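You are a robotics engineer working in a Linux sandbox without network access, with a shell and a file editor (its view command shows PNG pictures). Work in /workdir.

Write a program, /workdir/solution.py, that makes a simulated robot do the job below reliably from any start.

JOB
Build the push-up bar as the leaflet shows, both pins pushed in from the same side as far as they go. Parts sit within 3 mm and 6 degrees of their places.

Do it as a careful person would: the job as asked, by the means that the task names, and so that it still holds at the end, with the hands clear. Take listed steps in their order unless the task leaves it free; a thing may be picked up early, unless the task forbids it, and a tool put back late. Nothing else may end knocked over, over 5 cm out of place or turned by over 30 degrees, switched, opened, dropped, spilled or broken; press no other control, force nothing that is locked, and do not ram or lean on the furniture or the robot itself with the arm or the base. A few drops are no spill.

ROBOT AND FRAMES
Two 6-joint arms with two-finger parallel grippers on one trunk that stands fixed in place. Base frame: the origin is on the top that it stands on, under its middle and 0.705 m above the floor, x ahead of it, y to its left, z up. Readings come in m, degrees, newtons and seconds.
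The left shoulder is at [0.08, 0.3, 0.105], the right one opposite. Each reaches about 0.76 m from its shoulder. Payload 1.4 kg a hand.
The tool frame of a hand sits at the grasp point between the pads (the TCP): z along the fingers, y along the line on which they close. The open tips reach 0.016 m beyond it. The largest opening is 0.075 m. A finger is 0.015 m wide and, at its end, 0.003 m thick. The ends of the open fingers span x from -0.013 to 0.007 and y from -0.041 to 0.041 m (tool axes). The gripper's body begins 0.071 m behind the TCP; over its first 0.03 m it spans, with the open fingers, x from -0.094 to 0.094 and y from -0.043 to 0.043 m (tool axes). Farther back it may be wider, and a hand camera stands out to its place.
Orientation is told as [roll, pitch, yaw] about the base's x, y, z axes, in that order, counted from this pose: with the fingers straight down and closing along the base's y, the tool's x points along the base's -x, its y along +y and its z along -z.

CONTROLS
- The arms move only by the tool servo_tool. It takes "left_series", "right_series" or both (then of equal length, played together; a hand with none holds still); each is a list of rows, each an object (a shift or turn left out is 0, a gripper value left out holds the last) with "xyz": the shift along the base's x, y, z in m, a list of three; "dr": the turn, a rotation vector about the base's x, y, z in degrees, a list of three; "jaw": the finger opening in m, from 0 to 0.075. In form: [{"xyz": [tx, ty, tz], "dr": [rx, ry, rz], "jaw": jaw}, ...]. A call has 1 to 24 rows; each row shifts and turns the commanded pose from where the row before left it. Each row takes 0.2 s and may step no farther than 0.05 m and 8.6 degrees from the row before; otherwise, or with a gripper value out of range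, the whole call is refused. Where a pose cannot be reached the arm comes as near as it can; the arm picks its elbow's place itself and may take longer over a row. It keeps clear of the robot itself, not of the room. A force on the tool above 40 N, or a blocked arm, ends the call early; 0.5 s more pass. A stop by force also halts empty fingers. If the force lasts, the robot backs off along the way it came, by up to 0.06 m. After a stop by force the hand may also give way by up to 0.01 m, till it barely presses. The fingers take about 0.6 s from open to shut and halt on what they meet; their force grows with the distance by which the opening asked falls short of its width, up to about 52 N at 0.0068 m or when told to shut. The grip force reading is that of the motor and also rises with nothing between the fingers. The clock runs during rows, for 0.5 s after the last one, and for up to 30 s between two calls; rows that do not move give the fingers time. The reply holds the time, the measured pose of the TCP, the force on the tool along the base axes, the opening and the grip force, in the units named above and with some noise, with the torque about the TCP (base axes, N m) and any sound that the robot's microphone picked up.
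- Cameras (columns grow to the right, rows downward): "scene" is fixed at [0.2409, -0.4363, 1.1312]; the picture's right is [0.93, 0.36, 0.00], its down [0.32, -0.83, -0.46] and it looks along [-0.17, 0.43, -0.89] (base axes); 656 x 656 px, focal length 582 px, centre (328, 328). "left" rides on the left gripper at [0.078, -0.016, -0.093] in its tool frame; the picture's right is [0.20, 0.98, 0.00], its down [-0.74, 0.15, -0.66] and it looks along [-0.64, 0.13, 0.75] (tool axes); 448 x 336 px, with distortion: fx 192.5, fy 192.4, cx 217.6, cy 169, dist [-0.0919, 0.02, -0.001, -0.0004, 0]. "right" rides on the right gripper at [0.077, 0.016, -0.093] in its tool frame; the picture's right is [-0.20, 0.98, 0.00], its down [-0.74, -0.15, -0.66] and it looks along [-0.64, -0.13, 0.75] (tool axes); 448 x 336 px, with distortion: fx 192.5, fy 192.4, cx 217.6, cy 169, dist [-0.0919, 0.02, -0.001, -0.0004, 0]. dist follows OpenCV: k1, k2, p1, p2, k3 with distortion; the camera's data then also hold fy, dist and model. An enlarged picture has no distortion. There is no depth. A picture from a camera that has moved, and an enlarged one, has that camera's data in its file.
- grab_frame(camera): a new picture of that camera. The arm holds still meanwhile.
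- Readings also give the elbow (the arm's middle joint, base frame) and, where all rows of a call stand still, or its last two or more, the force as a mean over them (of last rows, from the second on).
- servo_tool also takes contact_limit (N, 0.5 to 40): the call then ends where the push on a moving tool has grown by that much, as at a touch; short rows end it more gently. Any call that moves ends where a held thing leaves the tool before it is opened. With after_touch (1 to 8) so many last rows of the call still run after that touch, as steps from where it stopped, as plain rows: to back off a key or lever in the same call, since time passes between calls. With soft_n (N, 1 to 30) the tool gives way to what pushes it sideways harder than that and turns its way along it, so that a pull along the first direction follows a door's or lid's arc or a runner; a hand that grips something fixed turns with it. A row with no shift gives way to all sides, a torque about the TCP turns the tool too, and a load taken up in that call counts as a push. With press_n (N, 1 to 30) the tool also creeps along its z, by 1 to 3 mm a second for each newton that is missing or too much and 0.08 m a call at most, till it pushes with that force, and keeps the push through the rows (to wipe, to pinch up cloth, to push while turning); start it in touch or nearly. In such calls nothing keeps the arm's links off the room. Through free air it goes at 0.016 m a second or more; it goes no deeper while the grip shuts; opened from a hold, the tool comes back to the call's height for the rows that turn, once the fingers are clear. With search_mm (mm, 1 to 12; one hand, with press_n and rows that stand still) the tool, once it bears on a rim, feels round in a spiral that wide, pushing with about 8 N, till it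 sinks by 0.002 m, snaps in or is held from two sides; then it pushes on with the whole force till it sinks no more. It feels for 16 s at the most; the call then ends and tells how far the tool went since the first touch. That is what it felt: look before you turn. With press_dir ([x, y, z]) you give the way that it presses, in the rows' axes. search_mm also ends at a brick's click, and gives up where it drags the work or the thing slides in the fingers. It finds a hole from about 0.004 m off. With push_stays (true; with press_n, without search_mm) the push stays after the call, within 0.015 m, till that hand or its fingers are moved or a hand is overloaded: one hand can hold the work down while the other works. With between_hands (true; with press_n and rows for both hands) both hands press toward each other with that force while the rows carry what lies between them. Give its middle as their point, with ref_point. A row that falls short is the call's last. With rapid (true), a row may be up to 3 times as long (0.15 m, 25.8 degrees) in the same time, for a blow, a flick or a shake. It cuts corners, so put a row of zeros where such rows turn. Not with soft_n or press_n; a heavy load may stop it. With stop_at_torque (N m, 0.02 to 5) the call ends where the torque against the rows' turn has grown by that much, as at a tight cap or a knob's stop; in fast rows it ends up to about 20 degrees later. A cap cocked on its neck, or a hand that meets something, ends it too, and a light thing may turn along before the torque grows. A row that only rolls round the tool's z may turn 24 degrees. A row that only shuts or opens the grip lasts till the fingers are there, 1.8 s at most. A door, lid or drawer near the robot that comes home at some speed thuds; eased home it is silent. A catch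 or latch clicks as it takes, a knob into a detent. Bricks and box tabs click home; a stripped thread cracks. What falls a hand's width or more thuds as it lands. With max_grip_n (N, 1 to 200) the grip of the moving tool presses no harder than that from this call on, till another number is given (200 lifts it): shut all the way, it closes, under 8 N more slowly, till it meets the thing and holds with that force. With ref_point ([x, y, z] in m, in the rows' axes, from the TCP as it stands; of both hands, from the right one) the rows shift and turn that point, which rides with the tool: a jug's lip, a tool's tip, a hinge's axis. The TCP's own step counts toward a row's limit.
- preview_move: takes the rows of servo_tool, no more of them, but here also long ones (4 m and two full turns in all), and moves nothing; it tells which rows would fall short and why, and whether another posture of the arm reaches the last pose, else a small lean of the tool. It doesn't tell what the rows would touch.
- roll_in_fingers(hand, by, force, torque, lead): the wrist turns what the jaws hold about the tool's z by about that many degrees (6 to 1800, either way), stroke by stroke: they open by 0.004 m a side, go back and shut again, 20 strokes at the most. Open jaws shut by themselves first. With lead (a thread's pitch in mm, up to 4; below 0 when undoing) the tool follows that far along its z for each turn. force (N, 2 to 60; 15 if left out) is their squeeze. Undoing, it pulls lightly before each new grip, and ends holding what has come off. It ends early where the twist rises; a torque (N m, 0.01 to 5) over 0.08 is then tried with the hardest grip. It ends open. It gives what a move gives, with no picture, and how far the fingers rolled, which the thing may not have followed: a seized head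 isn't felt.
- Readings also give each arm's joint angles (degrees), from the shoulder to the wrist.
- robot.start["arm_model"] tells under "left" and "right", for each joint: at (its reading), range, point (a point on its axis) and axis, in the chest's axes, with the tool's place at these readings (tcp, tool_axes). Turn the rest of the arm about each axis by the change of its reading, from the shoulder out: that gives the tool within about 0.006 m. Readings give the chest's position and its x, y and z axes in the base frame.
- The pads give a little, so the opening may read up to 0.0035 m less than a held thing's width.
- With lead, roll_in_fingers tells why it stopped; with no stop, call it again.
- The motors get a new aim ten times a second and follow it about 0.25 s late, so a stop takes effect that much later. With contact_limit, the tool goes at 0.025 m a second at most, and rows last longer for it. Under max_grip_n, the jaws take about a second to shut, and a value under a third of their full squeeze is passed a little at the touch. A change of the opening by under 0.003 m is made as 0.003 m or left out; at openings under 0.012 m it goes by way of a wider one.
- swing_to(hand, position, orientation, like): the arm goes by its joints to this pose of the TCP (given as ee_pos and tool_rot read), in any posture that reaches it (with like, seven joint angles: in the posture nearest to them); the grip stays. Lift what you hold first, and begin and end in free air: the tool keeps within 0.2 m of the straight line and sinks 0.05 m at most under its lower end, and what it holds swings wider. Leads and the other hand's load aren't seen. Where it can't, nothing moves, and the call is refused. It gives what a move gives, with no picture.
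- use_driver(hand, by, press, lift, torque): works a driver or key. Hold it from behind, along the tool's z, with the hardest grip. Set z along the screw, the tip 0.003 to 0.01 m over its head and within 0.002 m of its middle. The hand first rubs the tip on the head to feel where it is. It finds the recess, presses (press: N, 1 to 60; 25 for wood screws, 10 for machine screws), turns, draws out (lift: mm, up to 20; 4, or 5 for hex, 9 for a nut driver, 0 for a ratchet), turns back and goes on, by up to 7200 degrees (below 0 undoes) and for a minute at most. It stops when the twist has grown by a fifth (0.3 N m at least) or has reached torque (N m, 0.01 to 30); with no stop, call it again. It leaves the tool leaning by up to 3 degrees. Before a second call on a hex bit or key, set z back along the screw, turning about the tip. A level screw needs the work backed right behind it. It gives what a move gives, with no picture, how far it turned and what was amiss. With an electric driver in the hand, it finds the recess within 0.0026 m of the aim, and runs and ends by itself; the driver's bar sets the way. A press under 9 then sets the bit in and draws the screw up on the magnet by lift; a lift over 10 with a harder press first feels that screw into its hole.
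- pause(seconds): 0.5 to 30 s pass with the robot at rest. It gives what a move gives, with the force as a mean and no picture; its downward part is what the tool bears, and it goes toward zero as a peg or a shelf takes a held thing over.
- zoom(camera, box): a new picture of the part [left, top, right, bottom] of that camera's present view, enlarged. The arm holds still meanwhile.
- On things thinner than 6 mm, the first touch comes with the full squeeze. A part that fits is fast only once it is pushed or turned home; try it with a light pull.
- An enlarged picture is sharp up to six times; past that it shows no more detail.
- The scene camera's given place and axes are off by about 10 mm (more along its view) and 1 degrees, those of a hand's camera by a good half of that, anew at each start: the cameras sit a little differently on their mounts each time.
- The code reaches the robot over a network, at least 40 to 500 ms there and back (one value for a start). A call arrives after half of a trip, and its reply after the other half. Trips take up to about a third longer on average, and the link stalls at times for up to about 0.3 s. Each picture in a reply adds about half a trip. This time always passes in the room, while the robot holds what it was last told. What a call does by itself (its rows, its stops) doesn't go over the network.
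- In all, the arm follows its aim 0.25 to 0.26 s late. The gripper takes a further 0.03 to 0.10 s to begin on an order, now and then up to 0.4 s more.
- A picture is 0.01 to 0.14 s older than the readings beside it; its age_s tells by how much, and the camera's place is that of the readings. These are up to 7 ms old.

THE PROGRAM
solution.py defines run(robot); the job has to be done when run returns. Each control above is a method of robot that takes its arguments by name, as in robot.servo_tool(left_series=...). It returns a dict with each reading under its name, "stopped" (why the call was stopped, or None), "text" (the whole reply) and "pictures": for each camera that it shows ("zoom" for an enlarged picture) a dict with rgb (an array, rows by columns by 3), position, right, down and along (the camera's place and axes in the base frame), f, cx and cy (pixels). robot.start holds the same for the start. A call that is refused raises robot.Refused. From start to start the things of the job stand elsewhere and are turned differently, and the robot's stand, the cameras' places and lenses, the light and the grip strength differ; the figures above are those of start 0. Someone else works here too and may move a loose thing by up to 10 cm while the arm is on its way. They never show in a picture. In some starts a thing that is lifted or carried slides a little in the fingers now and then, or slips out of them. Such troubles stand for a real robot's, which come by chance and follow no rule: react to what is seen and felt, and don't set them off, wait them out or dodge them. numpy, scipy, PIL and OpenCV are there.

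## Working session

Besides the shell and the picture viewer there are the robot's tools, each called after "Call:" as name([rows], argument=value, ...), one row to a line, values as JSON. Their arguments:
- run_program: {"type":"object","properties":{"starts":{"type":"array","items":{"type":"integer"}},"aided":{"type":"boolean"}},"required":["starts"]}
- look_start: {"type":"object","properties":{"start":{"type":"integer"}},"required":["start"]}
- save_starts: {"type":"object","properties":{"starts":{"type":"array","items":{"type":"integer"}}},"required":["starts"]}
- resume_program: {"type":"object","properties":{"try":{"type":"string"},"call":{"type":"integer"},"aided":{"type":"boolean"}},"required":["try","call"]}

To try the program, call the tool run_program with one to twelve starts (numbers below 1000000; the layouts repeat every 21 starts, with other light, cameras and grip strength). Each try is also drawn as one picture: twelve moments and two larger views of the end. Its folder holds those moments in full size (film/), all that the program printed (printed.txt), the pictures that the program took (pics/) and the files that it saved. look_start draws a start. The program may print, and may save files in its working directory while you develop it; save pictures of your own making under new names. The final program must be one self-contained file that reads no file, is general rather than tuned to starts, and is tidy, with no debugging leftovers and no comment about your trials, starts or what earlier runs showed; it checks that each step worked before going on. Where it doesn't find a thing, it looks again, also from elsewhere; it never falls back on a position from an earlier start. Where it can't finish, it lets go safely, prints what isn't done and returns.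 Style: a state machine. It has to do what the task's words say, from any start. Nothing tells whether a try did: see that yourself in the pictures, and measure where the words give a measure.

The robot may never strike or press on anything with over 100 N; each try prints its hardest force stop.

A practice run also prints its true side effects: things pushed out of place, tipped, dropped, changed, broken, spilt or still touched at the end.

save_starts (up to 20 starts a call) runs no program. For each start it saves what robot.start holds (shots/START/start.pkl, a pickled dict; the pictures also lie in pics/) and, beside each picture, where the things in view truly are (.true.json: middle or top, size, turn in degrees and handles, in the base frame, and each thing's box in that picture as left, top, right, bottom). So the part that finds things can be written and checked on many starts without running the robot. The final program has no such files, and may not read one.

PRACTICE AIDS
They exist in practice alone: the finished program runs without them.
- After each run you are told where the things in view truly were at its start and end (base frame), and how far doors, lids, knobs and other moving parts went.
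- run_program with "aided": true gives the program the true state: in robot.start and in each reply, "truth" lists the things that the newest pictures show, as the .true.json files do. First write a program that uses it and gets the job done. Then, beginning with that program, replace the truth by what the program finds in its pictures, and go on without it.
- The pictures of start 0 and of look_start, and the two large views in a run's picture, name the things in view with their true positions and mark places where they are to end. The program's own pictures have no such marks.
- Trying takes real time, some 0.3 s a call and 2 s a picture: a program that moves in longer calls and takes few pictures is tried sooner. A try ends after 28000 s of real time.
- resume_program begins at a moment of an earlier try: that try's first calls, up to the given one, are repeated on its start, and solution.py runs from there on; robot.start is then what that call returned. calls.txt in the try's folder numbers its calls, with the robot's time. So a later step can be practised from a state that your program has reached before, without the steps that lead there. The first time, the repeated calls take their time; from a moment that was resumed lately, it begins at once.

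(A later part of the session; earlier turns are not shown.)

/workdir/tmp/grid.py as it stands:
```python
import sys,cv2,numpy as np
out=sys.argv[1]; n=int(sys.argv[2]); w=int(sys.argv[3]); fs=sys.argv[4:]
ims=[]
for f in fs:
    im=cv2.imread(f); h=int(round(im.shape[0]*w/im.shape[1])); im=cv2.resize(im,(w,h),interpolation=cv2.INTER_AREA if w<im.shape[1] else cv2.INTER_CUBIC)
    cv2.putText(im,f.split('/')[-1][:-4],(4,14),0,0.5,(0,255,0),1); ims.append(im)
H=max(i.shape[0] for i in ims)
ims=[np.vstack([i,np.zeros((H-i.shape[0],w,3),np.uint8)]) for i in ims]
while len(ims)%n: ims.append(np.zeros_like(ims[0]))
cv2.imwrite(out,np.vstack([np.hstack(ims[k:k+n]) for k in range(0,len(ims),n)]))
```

```bash
cd /workdir; head -32 runs/016_start3/dev.txt | cut -c1-190; echo; cut -c1-190 runs/016_start5/dev.txt | head -26; python tmp/grid.py tmp/g.jpg 3 448 runs/016_start3/look_028.jpg runs/016_start3/look_055.jpg runs/016_start3/look_114.jpg runs/016_start5/look_032.jpg runs/016_start5/look_045.jpg runs/016_start5/look_069.jpg
```

```text
WAKE #0 t=0
  mounts ['(-1.3 -3.5 -0.5 0.1 -0.2 -0.2)', '(0.4 -2.6 -10.7 0.0 0.0 0.4)']
SURVEY #9 t=9
   find#11 sole scene (335.0 80.0 55.0) -> (210.4 -40.3 23.6)(0.0 0.0 1.0) 0.99 3s
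   find#12 tray scene (335.0 80.0 55.0) -> (418.8 198.4 -2.5)(-0.0 0.0 1.0) 0.83 4s
   [('sole', '(210.6 -41.0 24.0)', 32.3), ('tray', '(418.9 196.9 -0.0)', 41.3)] [False, False, False, False, False]  ERRsol(-0.4 -0.0 1.5)
CHOOSE #17 t=9
  plan left upright -> first upright z in part (0.5 0.0 -0.9) 0s
FETCH #17 t=9
   #22 [l s15/37 t26/135 u28/106 u15/17 g44/74] [s s97/222 t84/352 u93/40 u93/86 g85/198 p94/32 p91/33] MISSING tool 5s
   #22 [l s16/38 t26/133 u28/106 u16/17 g45/74] [s s98/222 t84/352 u94/40 u93/86 g86/198 p91/32 p91/33] MISSING tool 5s
   #25 [l s73/107 t57/93 u42/61 u34/24 g50/64] [s s98/222 t85/337 u94/57 u92/171 g84/198 p90/32 p91/33] dL(-3.5 -15.0 -11.9 5.3 -1.6 -4.9) 5s
   #28 [l t44/173 u24/185 u27/76 g40/152] [s s98/98 t66/328 u97/67 u97/90 g68/195] dupri(-0.3 -0.3 1.1 0.3 -0.4 -0.2) MISSING tool 2s
   #28 [l t44/173 u25/186 u28/76 g40/152] [s s98/98 t65/328 u98/67 u98/90 g69/195] MISSING tool 5s
  SETBACK #28 Setback not seen as expected: tool
RECOVER #28 t=65
SURVEY #29 t=75
   [('sole', '(210.6 -40.9 24.0)', 32.3), ('tray', '(419.0 196.9 -0.0)', 41.4)] [False, False, False, False, False]  ERRsol(-0.4 0.1 1.5)
CHOOSE #39 t=83
  plan left upright -> first upright z in part (0.5 0.0 -0.9) 0s
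FETCH #39 t=83
   #42 [l t64/180 u84/161 u52/58 g63/136] dL(1.8 3.1 -0.7 0.2 -0.5 -0.5) dupri(0.5 0.6 1.6 0.4 3.2 -0.0) ERRupr(2.0 1.7 2.4) 1s
   #44 [l t70/173 u93/156 u68/47 g48/124] dL(1.6 2.1 0.6 -0.1 -0.1 0.0) ERRupr(3.1 1.6 2.6) 1s
CARRY #47 t=109
   #50 [l s70/85 u83/104] dL(-1.4 -2.5 7.5 1.2 0.6 0.0) dhold(-0.5 0.3 -1.9 0.5 -2.2 -0.8) ERRupr(9.3 1.8 6.0) 0s
      short 37.4 aside 18.8 turned 3.9 (-3.2 18.5) w49.6
ENTER #50 t=116
   #52 [l s68/80 u92/104] dL(-1.4 -1.6 2.1 -0.1 0.2 0.1) ERRupr(8.7 1.9 6.0) 1s
      short 23.1 aside 6.5 turned 1.1 (-2.5 5.9) w49.6
   #55 [l s72/78 u94/102] ERRupr(8.4 2.2 6.1) 0s
      short 23.2 aside 0.8 turned 0.6 (-0.8 0.1) w49.6
   #57 [l s68/75 u94/103] ERRupr(10.2 2.2 5.0) 0s

WAKE #0 t=0
  mounts ['(-0.8 -2.8 -12.1 -0.0 -0.1 -0.4)', '(-1.0 -1.9 6.8 -0.1 -0.1 -0.1)']
SURVEY #9 t=7
   find#11 sole scene (335.0 80.0 55.0) -> (159.5 -44.5 23.6)(-0.0 0.0 1.0) 1.00 2s
   find#12 tray scene (335.0 80.0 55.0) -> (409.2 198.3 0.6)(-0.0 0.0 1.0) 0.84 2s
   [('sole', '(159.8 -44.1 24.0)', 35.3), ('tray', '(409.4 198.7 0.0)', 49.8)] [False, False, False, False, False]  ERRsol(-0.2 -0.1 1.5)
CHOOSE #17 t=7
  plan left upright -> first upright z in part (0.5 0.0 -0.9) 0s
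FETCH #17 t=7
   #22 [l s100/31 t70/133 u89/100 u90/18 g88/73] [s s99/125 t76/293 g91/212 p94/30 p95/31] dL(-12.5 10.6 13.3 -4.7 -2.3 1.2) 5s
   #24 [l t82/197 u94/175 u90/67 g76/145] dL(-4.3 -3.1 -1.6 0.5 -1.0 0.0) 0s
   #26 [l t85/184 u95/156 u75/42 g86/121] dL(2.1 0.5 0.3 -0.0 0.1 0.2) 0s
CARRY #29 t=45
   #32 [l s78/83 u96/100] dL(-0.8 -2.4 2.8 0.4 0.3 -0.2) ERRupr(-17.1 -9.6 1.4) MISSING socket 0s
   #32 [l s80/82 u96/100] ERRupr(-17.5 -9.9 1.2) MISSING socket 0s
  SETBACK #32 Setback not seen as expected: socket
RECOVER #32 t=52
SURVEY #33 t=54
   [('sole', '(159.9 -44.1 24.0)', 35.2), ('tray', '(409.5 199.2 0.0)', 49.9)] [False, False, False, False, False]  ERRsol(-0.1 -0.1 1.5) ERRupr(-3.7 17.9 3.6) ERRpin(0.2 1.2 0.0)
CHOOSE #42 t=63
  plan left upright -> first upright z in part (-0.4 0.0 -0.9) 0s
CARRY #42 t=63
   #45 [l s71/86 u18/100] ERRupr(-24.9 -14.7 4.2) MISSING hold,socket 1s
   #45 [l s77/78 u94/149] dhold(10.8 0.1 -1.0 1.1 -7.2 -0.7) ERRupr(-18.2 -9.8 0.5) MISSING socket 1s
  SETBACK #45 Setback not seen as expected: socket
RECOVER #45 t=74
```

View /workdir/tmp/g.jpg

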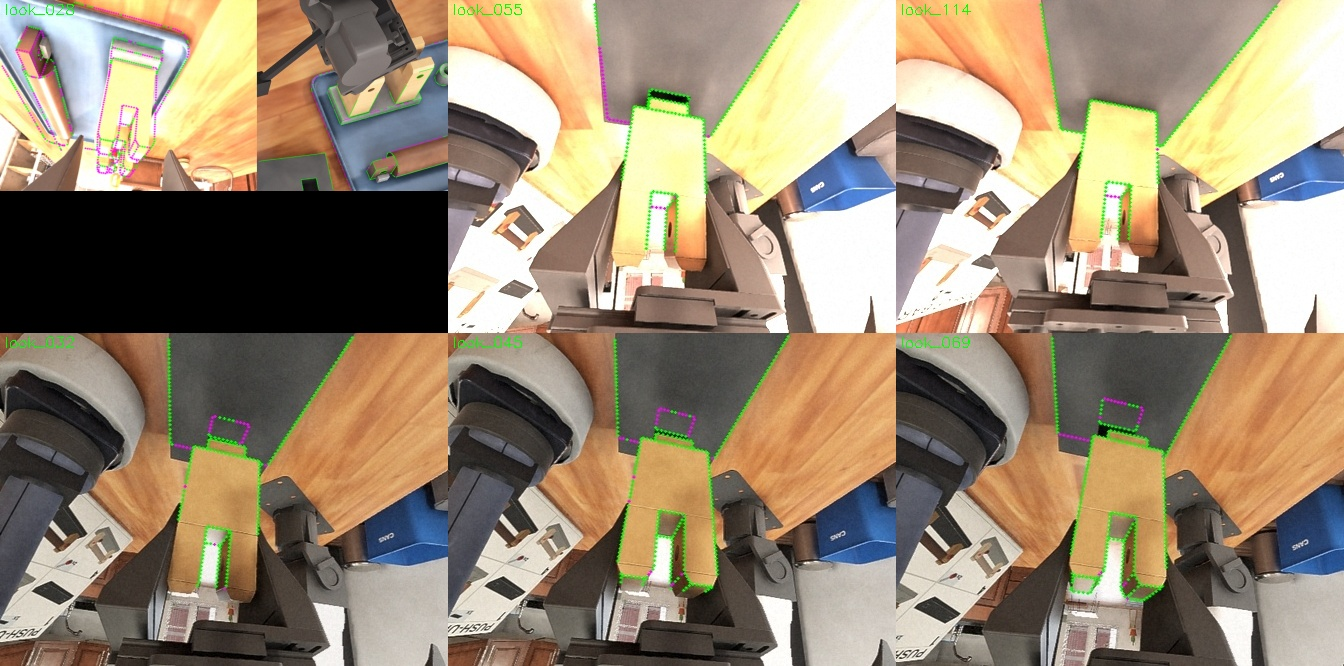

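```bash
cd /workdir; ls; ls src tmp runs; wc -l src/*.py; cat mk.sh
```

```text
mk.sh
old
pics
runs
shots
solution.py
src
start0
tmp
runs:
002_start1
003_start0
003_start10
004_start0
004_start10
005_start0
006_start10
007_start14
007_start2
007_start3
008_start0
008_start3
009_start0
010_start3
011_start1
012_start1
013_start1
014_start1
015_start0
015_start1
016_start0
016_start2
016_start3
016_start5

src:
arm.py
dev.py
devrun.py
e4.py
e5.py
find.py
head.py
job.py
kin.py
kinds.py
plan.py
shapes.py
vis.py
world.py
x1.py
x2.py

tmp:
D.pkl
a.png
an.py
an7.pkl
an7.py
an7b.py
an8.py
an9.py
anch.py
b.png
cal0.py
cal1.py
cal2.py
cam10.pkl
cams.pkl
col.py
d1.py
d2.py
d3.py
ed.py
f1.py
fing0.py
fing1.py
g.jpg
grid.py
h.jpg
hand0.py
kin0.py
lay.py
lib.py
m0.png
m1.png
m14.png
m2.png
m3.png
m4.png
mont.py
o1
o2
p1.py
p2.py
p3.py
p4.py
plot.py
r1.py
reach.py
rp.py
rs.py
sum.py
t1.py
t2.py
   183 src/arm.py
    38 src/dev.py
    95 src/devrun.py
    34 src/e4.py
    29 src/e5.py
    79 src/find.py
    22 src/head.py
   474 src/job.py
   133 src/kin.py
    83 src/kinds.py
   218 src/plan.py
   291 src/shapes.py
   209 src/vis.py
   213 src/world.py
     8 src/x1.py
    12 src/x2.py
  2121 total
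#!/bin/bash
# mk.sh [checkpoint] [extra.py]
cd /workdir/src; (cat head.py kin.py shapes.py kinds.py vis.py find.py arm.py world.py plan.py job.py dev.py devrun.py; echo "RESUME='${1:+/workdir/$1}'"; [ -n "$2" ] && cat $2) > ../solution.py; cd ..; python -c "import solution"
```

```bash
cd /workdir; cat src/head.py src/kin.py src/shapes.py src/kinds.py
```

```text
"""Builds the push-up bar: two uprights into the sole, the grip bar into their forks,
then both locking pins from one side.

Every thing has a model whose edges are fitted to the pictures of the scene camera and the
hand cameras. A planner picks grasps that the arm can reach both where a part lies and where
it belongs. The state machine at the end of the file works through the leaflet's steps.
"""
import contextlib
import enum
import itertools
import math
from dataclasses import dataclass, field, replace

import cv2
import numpy as np
from scipy.spatial import ConvexHull
from scipy.spatial.transform import Rotation


class Setback(Exception):
    """A step has not gone as planned."""


# ---------------------------------------------------------------- geometry

EX, EY, EZ = np.eye(3)


def unit(v):
    v = np.asarray(v, float)
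    return v / np.linalg.norm(v)


def rot(vector):
    """Rotation matrix of a rotation vector in radians."""
    return cv2.Rodrigues(np.array(vector, float).reshape(3, 1))[0]


def turn(axis, degrees):
    return rot(axis * math.radians(degrees))


def rotvec(matrix):
    return Rotation.from_matrix(matrix).as_rotvec()


def pose(position=(0, 0, 0), rotation=None):
    out = np.eye(4)
    out[:3, 3] = position
    if rotation is not None:
        out[:3, :3] = rotation
    return out


def inv(t):
    return pose(-t[:3, :3].T @ t[:3, 3], t[:3, :3].T)


def apply(t, points):
    return np.asarray(points, float) @ t[:3, :3].T + t[:3, 3]


def shifted(t, shift):
    return pose(t[:3, 3] + shift, t[:3, :3])


def nudged(t, twist):
    """A pose moved by a shift and a turn in its own axes."""
    return t @ pose(twist[:3], rot(twist[3:]))


def twist_to(a, b):
    step = inv(a) @ b
    return np.r_[step[:3, 3], rotvec(step[:3, :3])]


def gap(a, b):
    """Distance in m and angle in degrees between two poses."""
    twist = twist_to(a, b)
    return np.linalg.norm(twist[:3]), math.degrees(np.linalg.norm(twist[3:]))


def between(a, b, share):
    return nudged(a, share * twist_to(a, b))


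def spread(mm, degrees):
    """Covariance of a pose from its standard deviations, one or three of each kind."""
    return np.diag(np.r_[np.ones(3) * mm / 1000, np.ones(3) * np.radians(degrees)] ** 2 + 1e-12)


# -------------------------------------------------------------- kinematics

TOOL_DOWN = np.diag([-1.0, 1.0, -1.0])
JOINT_LOW = np.array([-148.0, -88, 2, -88, 2, -118])
JOINT_HIGH = np.array([173.0, 118, 175, 88, 178, 118])
UPPER_ARM, FOREARM, FOREARM_RISE, WRIST_LINK = 0.264, 0.245, 0.06, 0.074
SHOULDER_OUT, SHOULDER_UP = 0.02, 0.105
WRIST_TO_TCP = np.array([0.044, 0.0, 0.1662])
SIDE = {"left": 1.0, "right": -1.0}


def arm_foot(hand):
    return np.array([0.06, 0.3 * SIDE[hand], 0.0])


def links(hand, q):
    """Poses of the foot, the upper arm, the forearm, the wrist link and the tool."""
    s = SIDE[hand]
    foot = pose(arm_foot(hand), turn(EZ, -s * q[0]))
    upper = foot @ pose([SHOULDER_OUT, 0, SHOULDER_UP], turn(EY, q[1]))
    fore = upper @ pose([0, 0, UPPER_ARM], turn(EY, q[2] - 90))
    wrist = fore @ pose([FOREARM, 0, FOREARM_RISE], turn(EY, q[3] - 90))
    roll = turn(EX, s * (q[4] - 90)) @ turn(EZ, s * q[5]) @ TOOL_DOWN
    return foot, upper, fore, wrist, wrist @ pose(roll @ WRIST_TO_TCP - WRIST_LINK * EZ, roll)


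def forward(hand, q):
    return links(hand, q)[-1]


def inverse(hand, tool):
    """Joint angles for a tool pose (elbow up), or None beyond the arm's length."""
    s = SIDE[hand]
    wrist = tool[:3, 3] - tool[:3, :3] @ WRIST_TO_TCP - arm_foot(hand)
    bearing = math.degrees(math.atan2(wrist[1], wrist[0]))
    r = turn(EZ, -bearing) @ tool[:3, :3] @ TOOL_DOWN
    pitch = math.atan2(r[0, 2], r[2, 2])
    roll = -math.asin(max(-1.0, min(1.0, r[1, 2])))
    spin = math.atan2(r[1, 0], r[1, 1])
    out = math.hypot(wrist[0], wrist[1]) + WRIST_LINK * math.sin(pitch) - SHOULDER_OUT
    up = wrist[2] + WRIST_LINK * math.cos(pitch) - SHOULDER_UP
    lower = math.hypot(FOREARM, FOREARM_RISE)
    cosine = (out * out + up * up - UPPER_ARM ** 2 - lower ** 2) / (2 * UPPER_ARM * lower)
    if abs(cosine) >= 1:
        return None
    bend = math.acos(cosine)
    q2 = math.atan2(out, up) - math.atan2(lower * math.sin(bend), UPPER_ARM + lower * cosine)
    q3 = bend + math.atan2(FOREARM_RISE, FOREARM)
    q4 = pitch - q2 - q3 + math.pi
    return np.array([-s * bearing, *np.degrees([q2, q3, q4]),
                     90 + s * math.degrees(roll), s * math.degrees(spin)])


def joint_margin(q):
    """Degrees left to the nearest joint stop, or to a stretched elbow."""
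    if q is None:
        return -90.0
    return float(min((q - JOINT_LOW).min(), (JOINT_HIGH - q).min(), (q[2] - 20) / 2))


def read_tool(reply, hand):
    rotation = Rotation.from_euler("xyz", reply[hand + "_tool_rot"], degrees=True).as_matrix()
    return pose(reply[hand + "_ee_pos"], rotation @ TOOL_DOWN)


# ------------------------------------------------------------------ shapes

def rectangle(length, width):
    return np.array([[-1, -1], [1, -1], [1, 1], [-1, 1]]) * [length / 2, width / 2]


def circle(radius, count=20):
    angles = np.arange(count) * 2 * math.pi / count
    return radius * np.c_[np.cos(angles), np.sin(angles)]


def rounded(length, width, radius, count=4):
    angles = np.linspace(0, math.pi / 2, count + 1)
    centres = rectangle(length - 2 * radius, width - 2 * radius)
    return np.vstack([c + radius * np.c_[np.cos(angles + k), np.sin(angles + k)]
                      for k, c in zip(np.radians([180, 270, 0, 90]), centres)])


def level(outline, z):
    return np.c_[outline, np.full(len(outline), z)]


def corners(xs, ys, zs):
    return np.array(list(itertools.product(xs, ys, zs)), float)


def rod(a, b, radius):
    """Corners of an eight-sided rod from a to b."""
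    across = np.linalg.svd([np.subtract(b, a)])[2][1:]
    return np.vstack([end + circle(radius * 1.05, 8) @ across for end in (a, b)])


class Shape:
    """Edges that can show in a picture, and convex solids that hide or block other things.
    An edge marked as smooth shows only where it is part of the silhouette."""

    def __init__(self, margin=-0.0002):
        self.margin = margin
        self.edges, self.solids, self.hulls = np.zeros((0, 13)), [], []

    def edge(self, a, b, face1, face2, smooth=False):
        stops = np.linspace(a, b, math.ceil(np.linalg.norm(b - a) / 0.025) + 1)
        self.edges = np.vstack([self.edges, *([*p, *q, *face1, *face2, smooth] for p, q in zip(stops, stops[1:]))])

    def solid(self, points):
        planes = ConvexHull(points).equations
        self.solids.append(planes[np.unique(planes.round(6), axis=0, return_index=True)[1]])
        self.hulls.append(np.array(points, float))
        return self

    def prism(self, outline, low, high, frame=np.eye(4), caps=(0, 1), smooth=False):
        """The edges of an anticlockwise outline in the frame's x-y plane, drawn out along its z."""
        ring = [apply(frame, level(outline, z)) for z in (low, high)]
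        axis = frame[:3, 2]
        sides = [unit(np.cross(b - a, axis)) for a, b in zip(ring[0], np.roll(ring[0], -1, 0))]
        for i, side in enumerate(sides):
            self.edge(ring[0][i], ring[1][i], sides[i - 1], side, smooth)
            for cap in caps:
                after = ring[cap][(i + 1) % len(sides)]
                self.edge(ring[cap][i], after, side, axis * (2 * cap - 1), smooth)
        return self

    def block(self, size, low, high, at=(0, 0), caps=(0, 1)):
        outline = rectangle(*size) + at
        self.prism(outline, low, high, caps=caps)
        return self.solid(np.vstack([level(outline, low), level(outline, high)]))

    def lathe(self, profile, frame=np.eye(4), rims=None, count=36):
        """A convex profile of (radius, z), from low to high, turned about the frame's z."""
        rings = [apply(frame, level(circle(r, count), z)) for r, z in profile]
        steps = np.diff([(0, profile[0][1]), *profile, (0, profile[-1][1])], axis=0)
        outward = circle(1, 2 * count)[1::2]
        faces = [level(dz * outward, -dr) @ frame[:3, :3].T / math.hypot(dr, dz) for dr, dz in steps]
        for k, ring in enumerate(rings):
            for i in range(count):
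                self.edge(ring[i], ring[(i + 1) % count], faces[k][i], faces[k + 1][i],
                          rims is not None and k not in rims)
                if k:
                    self.edge(rings[k - 1][i], ring[i], faces[k][i - 1], faces[k][i], True)
        return self.solid(np.vstack([ring[::2] for ring in rings]))

    def loft(self, sections):
        """The silhouette of a body through four-cornered sections; the first is its tip."""
        for k, (a, b) in enumerate(zip(sections, sections[1:])):
            middle, faces = (a.mean(0) + b.mean(0)) / 2, []
            for i, j in zip(range(4), (1, 2, 3, 0)):
                face = unit(np.cross(a[j] - b[i], b[j] - a[i]))
                faces.append(face * np.sign(face @ ((a[i] + a[j] + b[i] + b[j]) / 4 - middle)))
            for i in range(4):
                self.edge(a[i], b[i], faces[i - 1], faces[i], True)
                if k == 0:
                    self.edge(a[i], a[(i + 1) % 4], faces[i], EZ, True)
            self.solid(np.vstack([a, b]))
        return self

    def opening(self, outline, frame):
        """The rim of a hole in the face whose outward normal is the frame's z."""
        ring = apply(frame, level(outline, 0))
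        for a, b in zip(ring, np.roll(ring, -1, 0)):
            self.edge(a, b, frame[:3, 2], frame[:3, 2])
        return self


class Body:
    """A thing or camera, placed relative to its parent (none: the base frame)."""

    def __init__(self, name, shape=None, local=None, parent=None):
        self.name, self.shape, self.parent = name, shape, parent
        self.local = np.eye(4) if local is None else local

    @property
    def pose(self):
        return self.local if self.parent is None else self.parent.pose @ self.local

    def place(self, where, parent=None):
        self.parent = parent
        self.local = where if parent is None else inv(parent.pose) @ where

    def chain(self):
        return [self] + (self.parent.chain() if self.parent else [])

    def cloud(self):
        return apply(self.pose, np.vstack(self.shape.hulls))


class Solids:
    """The solids of some bodies as they stand, in the base frame."""

    def __init__(self, bodies):
        self.planes, self.owners, balls = [], [], []
        for body in bodies:
            where = body.pose
            for planes, hull in zip(body.shape.solids, body.shape.hulls):
                normals = planes[:, :3] @ where[:3, :3].T
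                self.planes.append(np.c_[normals, planes[:, 3] - normals @ where[:3, 3]])
                self.owners.append(body)
                middle = hull.mean(0)
                balls.append([*apply(where, middle), np.linalg.norm(hull - middle, axis=1).max()])
        self.balls, self.stack = np.array(balls), np.vstack(self.planes)
        self.firsts = np.cumsum([0] + [len(planes) for planes in self.planes[:-1]])

    def distance(self, points):
        """At least how far each point is from the nearest solid."""
        heights = self.stack[:, :3] @ points.T + self.stack[:, 3:]
        return np.maximum.reduceat(heights, self.firsts).min(0)

    def hide(self, camera, points, owner=None):
        """Which points of the owner lie behind or in a solid, seen from the camera."""
        eye, hidden = camera.pose[:3, 3], np.zeros(len(points), bool)
        rays, centres = points - eye, self.balls[:, :3] - eye
        lengths, along = np.maximum((rays * rays).sum(1), 1e-12), centres @ rays.T
        share = np.clip(along / lengths, 0, 1)
        apart = (centres * centres).sum(1)[:, None] - 2 * share * along + share * share * lengths
        close = apart < (self.balls[:, 3:] + 0.005) ** 2
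        for k in np.flatnonzero(close.any(1)):
            near, planes, body = np.flatnonzero(close[k] & ~hidden), self.planes[k], self.owners[k]
            if body is not camera and len(near):
                margin = -0.0002 if body is owner else body.shape.margin
                height = planes[:, :3] @ eye + planes[:, 3] - margin
                slope = rays[near] @ planes[:, :3].T
                cut = -height / np.where(np.abs(slope) < 1e-12, 1e-12, slope)
                enter = np.where(slope < -1e-12, cut, 0).max(1)
                leave = np.where(slope >= -1e-12, cut, 1).min(1)
                hidden[near] = np.maximum(enter, 0) < np.minimum(leave, 1)
        return hidden


# ------------------------------------------------------- things of the job

ALONG_X = pose(rotation=np.array([EY, EZ, EX]).T)
SOLE_HEIGHT, SOCKET_X, TENON = 0.024, 0.105, 0.016
UPRIGHT_HALF, UPRIGHT_TOP, HOLE_Z = 0.025, 0.1, 0.078
BAR_RADIUS, PIN_RADIUS, PIN_HEAD, PIN_SHAFT = 0.018, 0.009, 0.018, 0.056
TRAY_FLOOR, RACK_TOP = 0.004, 0.02
SOCKET = rectangle(0.021, 0.031)


def facing_y(side, y, x, z):
    return pose([x, side * y, z], turn(EX, -90 * side))


def sole_shape():
    """Origin in the middle of the top face. It stands on low feet."""
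    shape = Shape().block((0.27, 0.1), 0.003 - SOLE_HEIGHT, 0)
    for end in (-1, 1):
        shape.opening(SOCKET, pose([end * SOCKET_X, 0, 0]))
    return shape


def socket_shape():
    return Shape().opening(SOCKET, np.eye(4)).solid(np.vstack([level(SOCKET, z) for z in (-TENON, 0)]))


def upright_shape():
    """Origin in the middle of the shoulder, the slot along x."""
    half, xs = 0.0249, (-0.0149, 0.0149)
    cheek = [(half, 0.0942), (0.0221, 0.0998), (0.011, 0.0998), (0.0075, 0.0942), (0.0075, 0.0602)]
    outline = np.array([(-half, 0), (half, 0), *cheek, *[(-y, z) for y, z in cheek[::-1]]])
    shape = Shape().prism(outline, *xs, ALONG_X).solid(corners(xs, (-half, half), (0, 0.0602)))
    for side in (-1, 1):
        section = cheek[:4] + [(0.0075, 0.05), (half, 0.05)]
        shape.solid([[x, side * y, z] for x in xs for y, z in section])
        shape.opening(circle(0.0048), facing_y(side, half, 0, HOLE_Z))
    return shape.block((0.0198, 0.0298), -TENON, 0, caps=(0,))


def bar_shape():
    """Origin in the middle, the length along x, the holes along y."""
    shape = Shape().lathe([(0.0179, -0.0886), (0.0179, 0.0886)], ALONG_X)
    for end in (-1, 1):
        shape.block((0.031, 0.0135), -BAR_RADIUS, BAR_RADIUS, at=(end * 0.1045, 0))
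        for side in (-1, 1):
            shape.opening(circle(0.0053), facing_y(side, 0.00675, end * SOCKET_X, 0))
    return shape


def pin_shape():
    """Origin under the head, the shaft along -z."""
    head = [(0.008, 0), (PIN_RADIUS, 0.001), (PIN_RADIUS, PIN_HEAD - 0.002), (0.007, PIN_HEAD)]
    shaft = [(0.0016, -PIN_SHAFT), (0.004, 0.0024 - PIN_SHAFT), (0.004, 0)]
    return Shape().lathe(head, rims=(1, 2)).lathe(shaft, rims=(1,))


def tray_shape():
    """Origin on the table under the middle; with the rack, the pin holders and the bar's clips."""
    shape = Shape().prism(rounded(0.301, 0.22, 0.0215), 0.002, 0.011, smooth=True)
    shape.solid(corners((-0.14, 0.14), (-0.1, 0.1), (0, TRAY_FLOOR)))
    shape.block((0.12, 0.054), TRAY_FLOOR, RACK_TOP, at=(-0.07, 0.055))
    for x in (-0.105, -0.035):
        shape.opening(rectangle(0.022, 0.032), pose([x, 0.055, RACK_TOP]))
    for x in (0.04, 0.105):
        shape.lathe([(0.012, TRAY_FLOOR), (0.012, 0.028)], pose([x, 0.055, 0]))
        shape.opening(circle(0.0068), pose([x, 0.055, 0.028]))
    for s in (-1, 1):
        shape.solid(corners((-0.135, 0.135), (s * 0.105, s * 0.109), (0.003, 0.01)))
        shape.solid(corners((s * 0.145, s * 0.149), (-0.095, 0.095), (0.003, 0.01)))
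        for y in (-0.0655, -0.0445):
            shape.solid(corners((s * 0.097, s * 0.113), (y - 0.003, y + 0.003), (TRAY_FLOOR, 0.018)))
    return shape


# ----------------------------------------------------------- robot's shape

def stand_shape():
    """The arms' base plates and the camera pole, in the base frame."""
    shape = Shape(margin=0.003)
    for hand in SIDE:
        plate = rounded(0.07, 0.2, 0.007, 1) + arm_foot(hand)[:2]
        shape.prism(plate, 0, 0.002, smooth=True)
    shape.solid(rod((0, 0, 0), (0, 0, 0.045), 0.052)).solid(rod((0, 0, 0), (0, 0, 0.1), 0.036))
    return shape.solid(rod((0, 0, 0), (0, 0, 0.8), 0.021)).solid(rod((0, 0, 0.7), (0, 0, 0.85), 0.06))


def link_shapes():
    """Foot, upper arm, forearm and wrist link, each in the frame that links() gives."""
    sets = [
        [rod((0, 0, 0.003), (0, 0, 0.07), 0.038), rod((0.02, -0.04, 0.105), (0.02, 0.04, 0.105), 0.04)],
        [corners((-0.035, 0.035), (-0.04, 0.04), (0, UPPER_ARM + 0.04))],
        [corners((-0.04, 0.07), (-0.045, 0.045), (-0.03, 0.09)),
         corners((0.05, FOREARM + 0.03), (-0.033, 0.033), (0.03, 0.09))],
        [corners((-0.03, 0.035), (-0.035, 0.035), (-0.06, 0.03)),
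         rod((0.03, 0, -WRIST_LINK), (0.085, 0, -WRIST_LINK), 0.03)],
    ]
    shapes = [Shape(margin=0.012) for _ in sets]
    for shape, solids in zip(shapes, sets):
        for points in solids:
            shape.solid(points)
    return shapes


def palm_shape():
    shape = Shape(margin=0.005).solid(corners((-0.094, 0.012), (-0.043, 0.043), (-0.09, -0.06)))
    shape.solid(rod((-0.044, 0, -0.085), (-0.044, 0, -0.18), 0.03))
    return shape.solid(rod((-0.02, 0, -0.125), (0.06, 0, -0.12), 0.008))


def finger_sections(side):
    """Cross sections of a finger from its tip back, with its pad in the plane y = 0."""
    table = [(0.016, 0.0057, -0.0047, 0.0029, 0.0026), (0.0, 0.0068, -0.0184, 0.0047, 0.006),
             (-0.02, 0.0085, -0.0316, 0.0087, 0.0118), (-0.04, 0.0089, -0.0453, 0.0168, 0.02),
             (-0.052, 0.01, -0.092, 0.028, 0.028), (-0.07, 0.01, -0.092, 0.032, 0.032)]
    return np.array([[(front, 0, z), (front, side * thick, z), (back, side * stout, z), (back, 0, z)]
                     for z, front, back, thick, stout in table])


def finger_shape(side):
    sections = finger_sections(side)
    shape = Shape(margin=0.002).loft(sections[:4])
    return shape.solid(np.vstack(sections[3:5])).solid(np.vstack(sections[4:]))


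# ------------------------------------------------------------------- kinds

@dataclass
class Grasp:
    pose: np.ndarray        # of the tool, in the part's frame
    width: float
    cost: float


@dataclass
class Kind:
    """What is known about a sort of thing before it is seen."""
    name: str
    shape: Shape
    tint: tuple             # log red/green, log blue/green and log brightness, then their tolerances
    restings: list          # poses in which it can lie on a top, but for a turn about z
    twins: list = field(default_factory=lambda: [np.eye(4)])    # poses in which it looks the same
    grasps: list = field(default_factory=list)


def spin(axis, degrees):
    return pose(rotation=turn(axis, degrees))


def nearest_twin(kind, where, like):
    """Of the poses that look the same as where, the one turned least from like."""
    return max((where @ twin for twin in kind.twins), key=lambda t: (t[:3, :3] * like[:3, :3]).sum())


def leaning_grasp(point, degrees, reach=0.0, frame=np.eye(4)):
    """A tool that closes along the frame's y on a point which lies reach beyond its TCP,
    with the frame's -z that many degrees from the fingers toward the camera."""
    return frame @ pose(point, turn(EY, -degrees) @ TOOL_DOWN) @ pose([0, 0, -reach])


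def upright_kind():
    grasps = []
    for lean in range(-135, 136, 9):
        cost = min(0.5, abs(lean - 27) / 90)
        height = 0.07 if abs(lean) < 90 else 0.03
        grasps.append(Grasp(leaning_grasp((0, 0, height), lean), 0.05, cost))
        grasps.append(Grasp(leaning_grasp((0, 0, 0.05), lean, 0.006), 0.05, cost + 0.1))
        if lean % 2 and abs(lean) > 25:
            grasps.append(Grasp(leaning_grasp((0, 0, 0.05), lean, 0, spin(EZ, 90)), 0.03, cost + 0.2))
    restings = [pose([0, 0, 0.015], turn(EY, 90)), pose([0, 0, UPRIGHT_HALF], turn(EX, 90)),
                pose([0, 0, TENON]), pose([0, 0, UPRIGHT_TOP], turn(EX, 180))]
    return Kind("upright", upright_shape(), (0.19, -0.38, 0.35, 0.1, 0.15, 0.4), restings,
                [spin(EZ, 0), spin(EZ, 180)], grasps)


def bar_kind():
    grasps = [Grasp(leaning_grasp((x, 0, 0), lean, 0.007, spin(EX, roll)), 2 * BAR_RADIUS,
                    abs(lean) / 120 + abs(roll) / 400 + abs(x + 0.01) * 5)
              for x in (-0.02, 0.02) for roll in range(-90, 90, 6) for lean in range(-36, 37, 12)]
    restings = [pose([0, 0, BAR_RADIUS], turn(EX, roll)) for roll in (0, 45, 90, 135)]
    return Kind("grip bar", bar_shape(), (0.33, -0.26, -0.25, 0.1, 0.1, 0.35), restings,
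                [spin(EZ, a) @ spin(EX, b) for a in (0, 180) for b in (0, 180)], grasps)


def pin_kind():
    leans = [-110, -100, -90, -75, -60, -52, -45, 0, 45, 52, 60, 75, 83, 90, 97, 104, 111, 118]
    grasps = [Grasp(leaning_grasp((0, 0, 0.012), lean, 0.009), 2 * PIN_RADIUS, abs(lean) / 300)
              for lean in leans]
    restings = [pose([0, 0, PIN_RADIUS], turn(EY, 85)), pose([0, 0, PIN_HEAD], turn(EY, 180))]
    return Kind("pin", pin_shape(), (0.95, -0.1, -0.5, 0.3, 0.25, 0.6), restings,
                [spin(EZ, a) for a in range(0, 360, 10)], grasps)


def sole_kind():
    return Kind("sole", sole_shape(), (0.0, 0.02, -0.5, 0.14, 0.14, 0.45), [pose([0, 0, SOLE_HEIGHT])],
                [spin(EZ, 0), spin(EZ, 180)])


def tray_kind():
    return Kind("tray", tray_shape(), (-0.3, 0.25, -0.2, 0.2, 0.17, 0.5), [np.eye(4)])


class Thing(Body):
    def __init__(self, kind, local=None, parent=None):
        super().__init__(kind.name, kind.shape, local, parent)
        self.kind = kind
```

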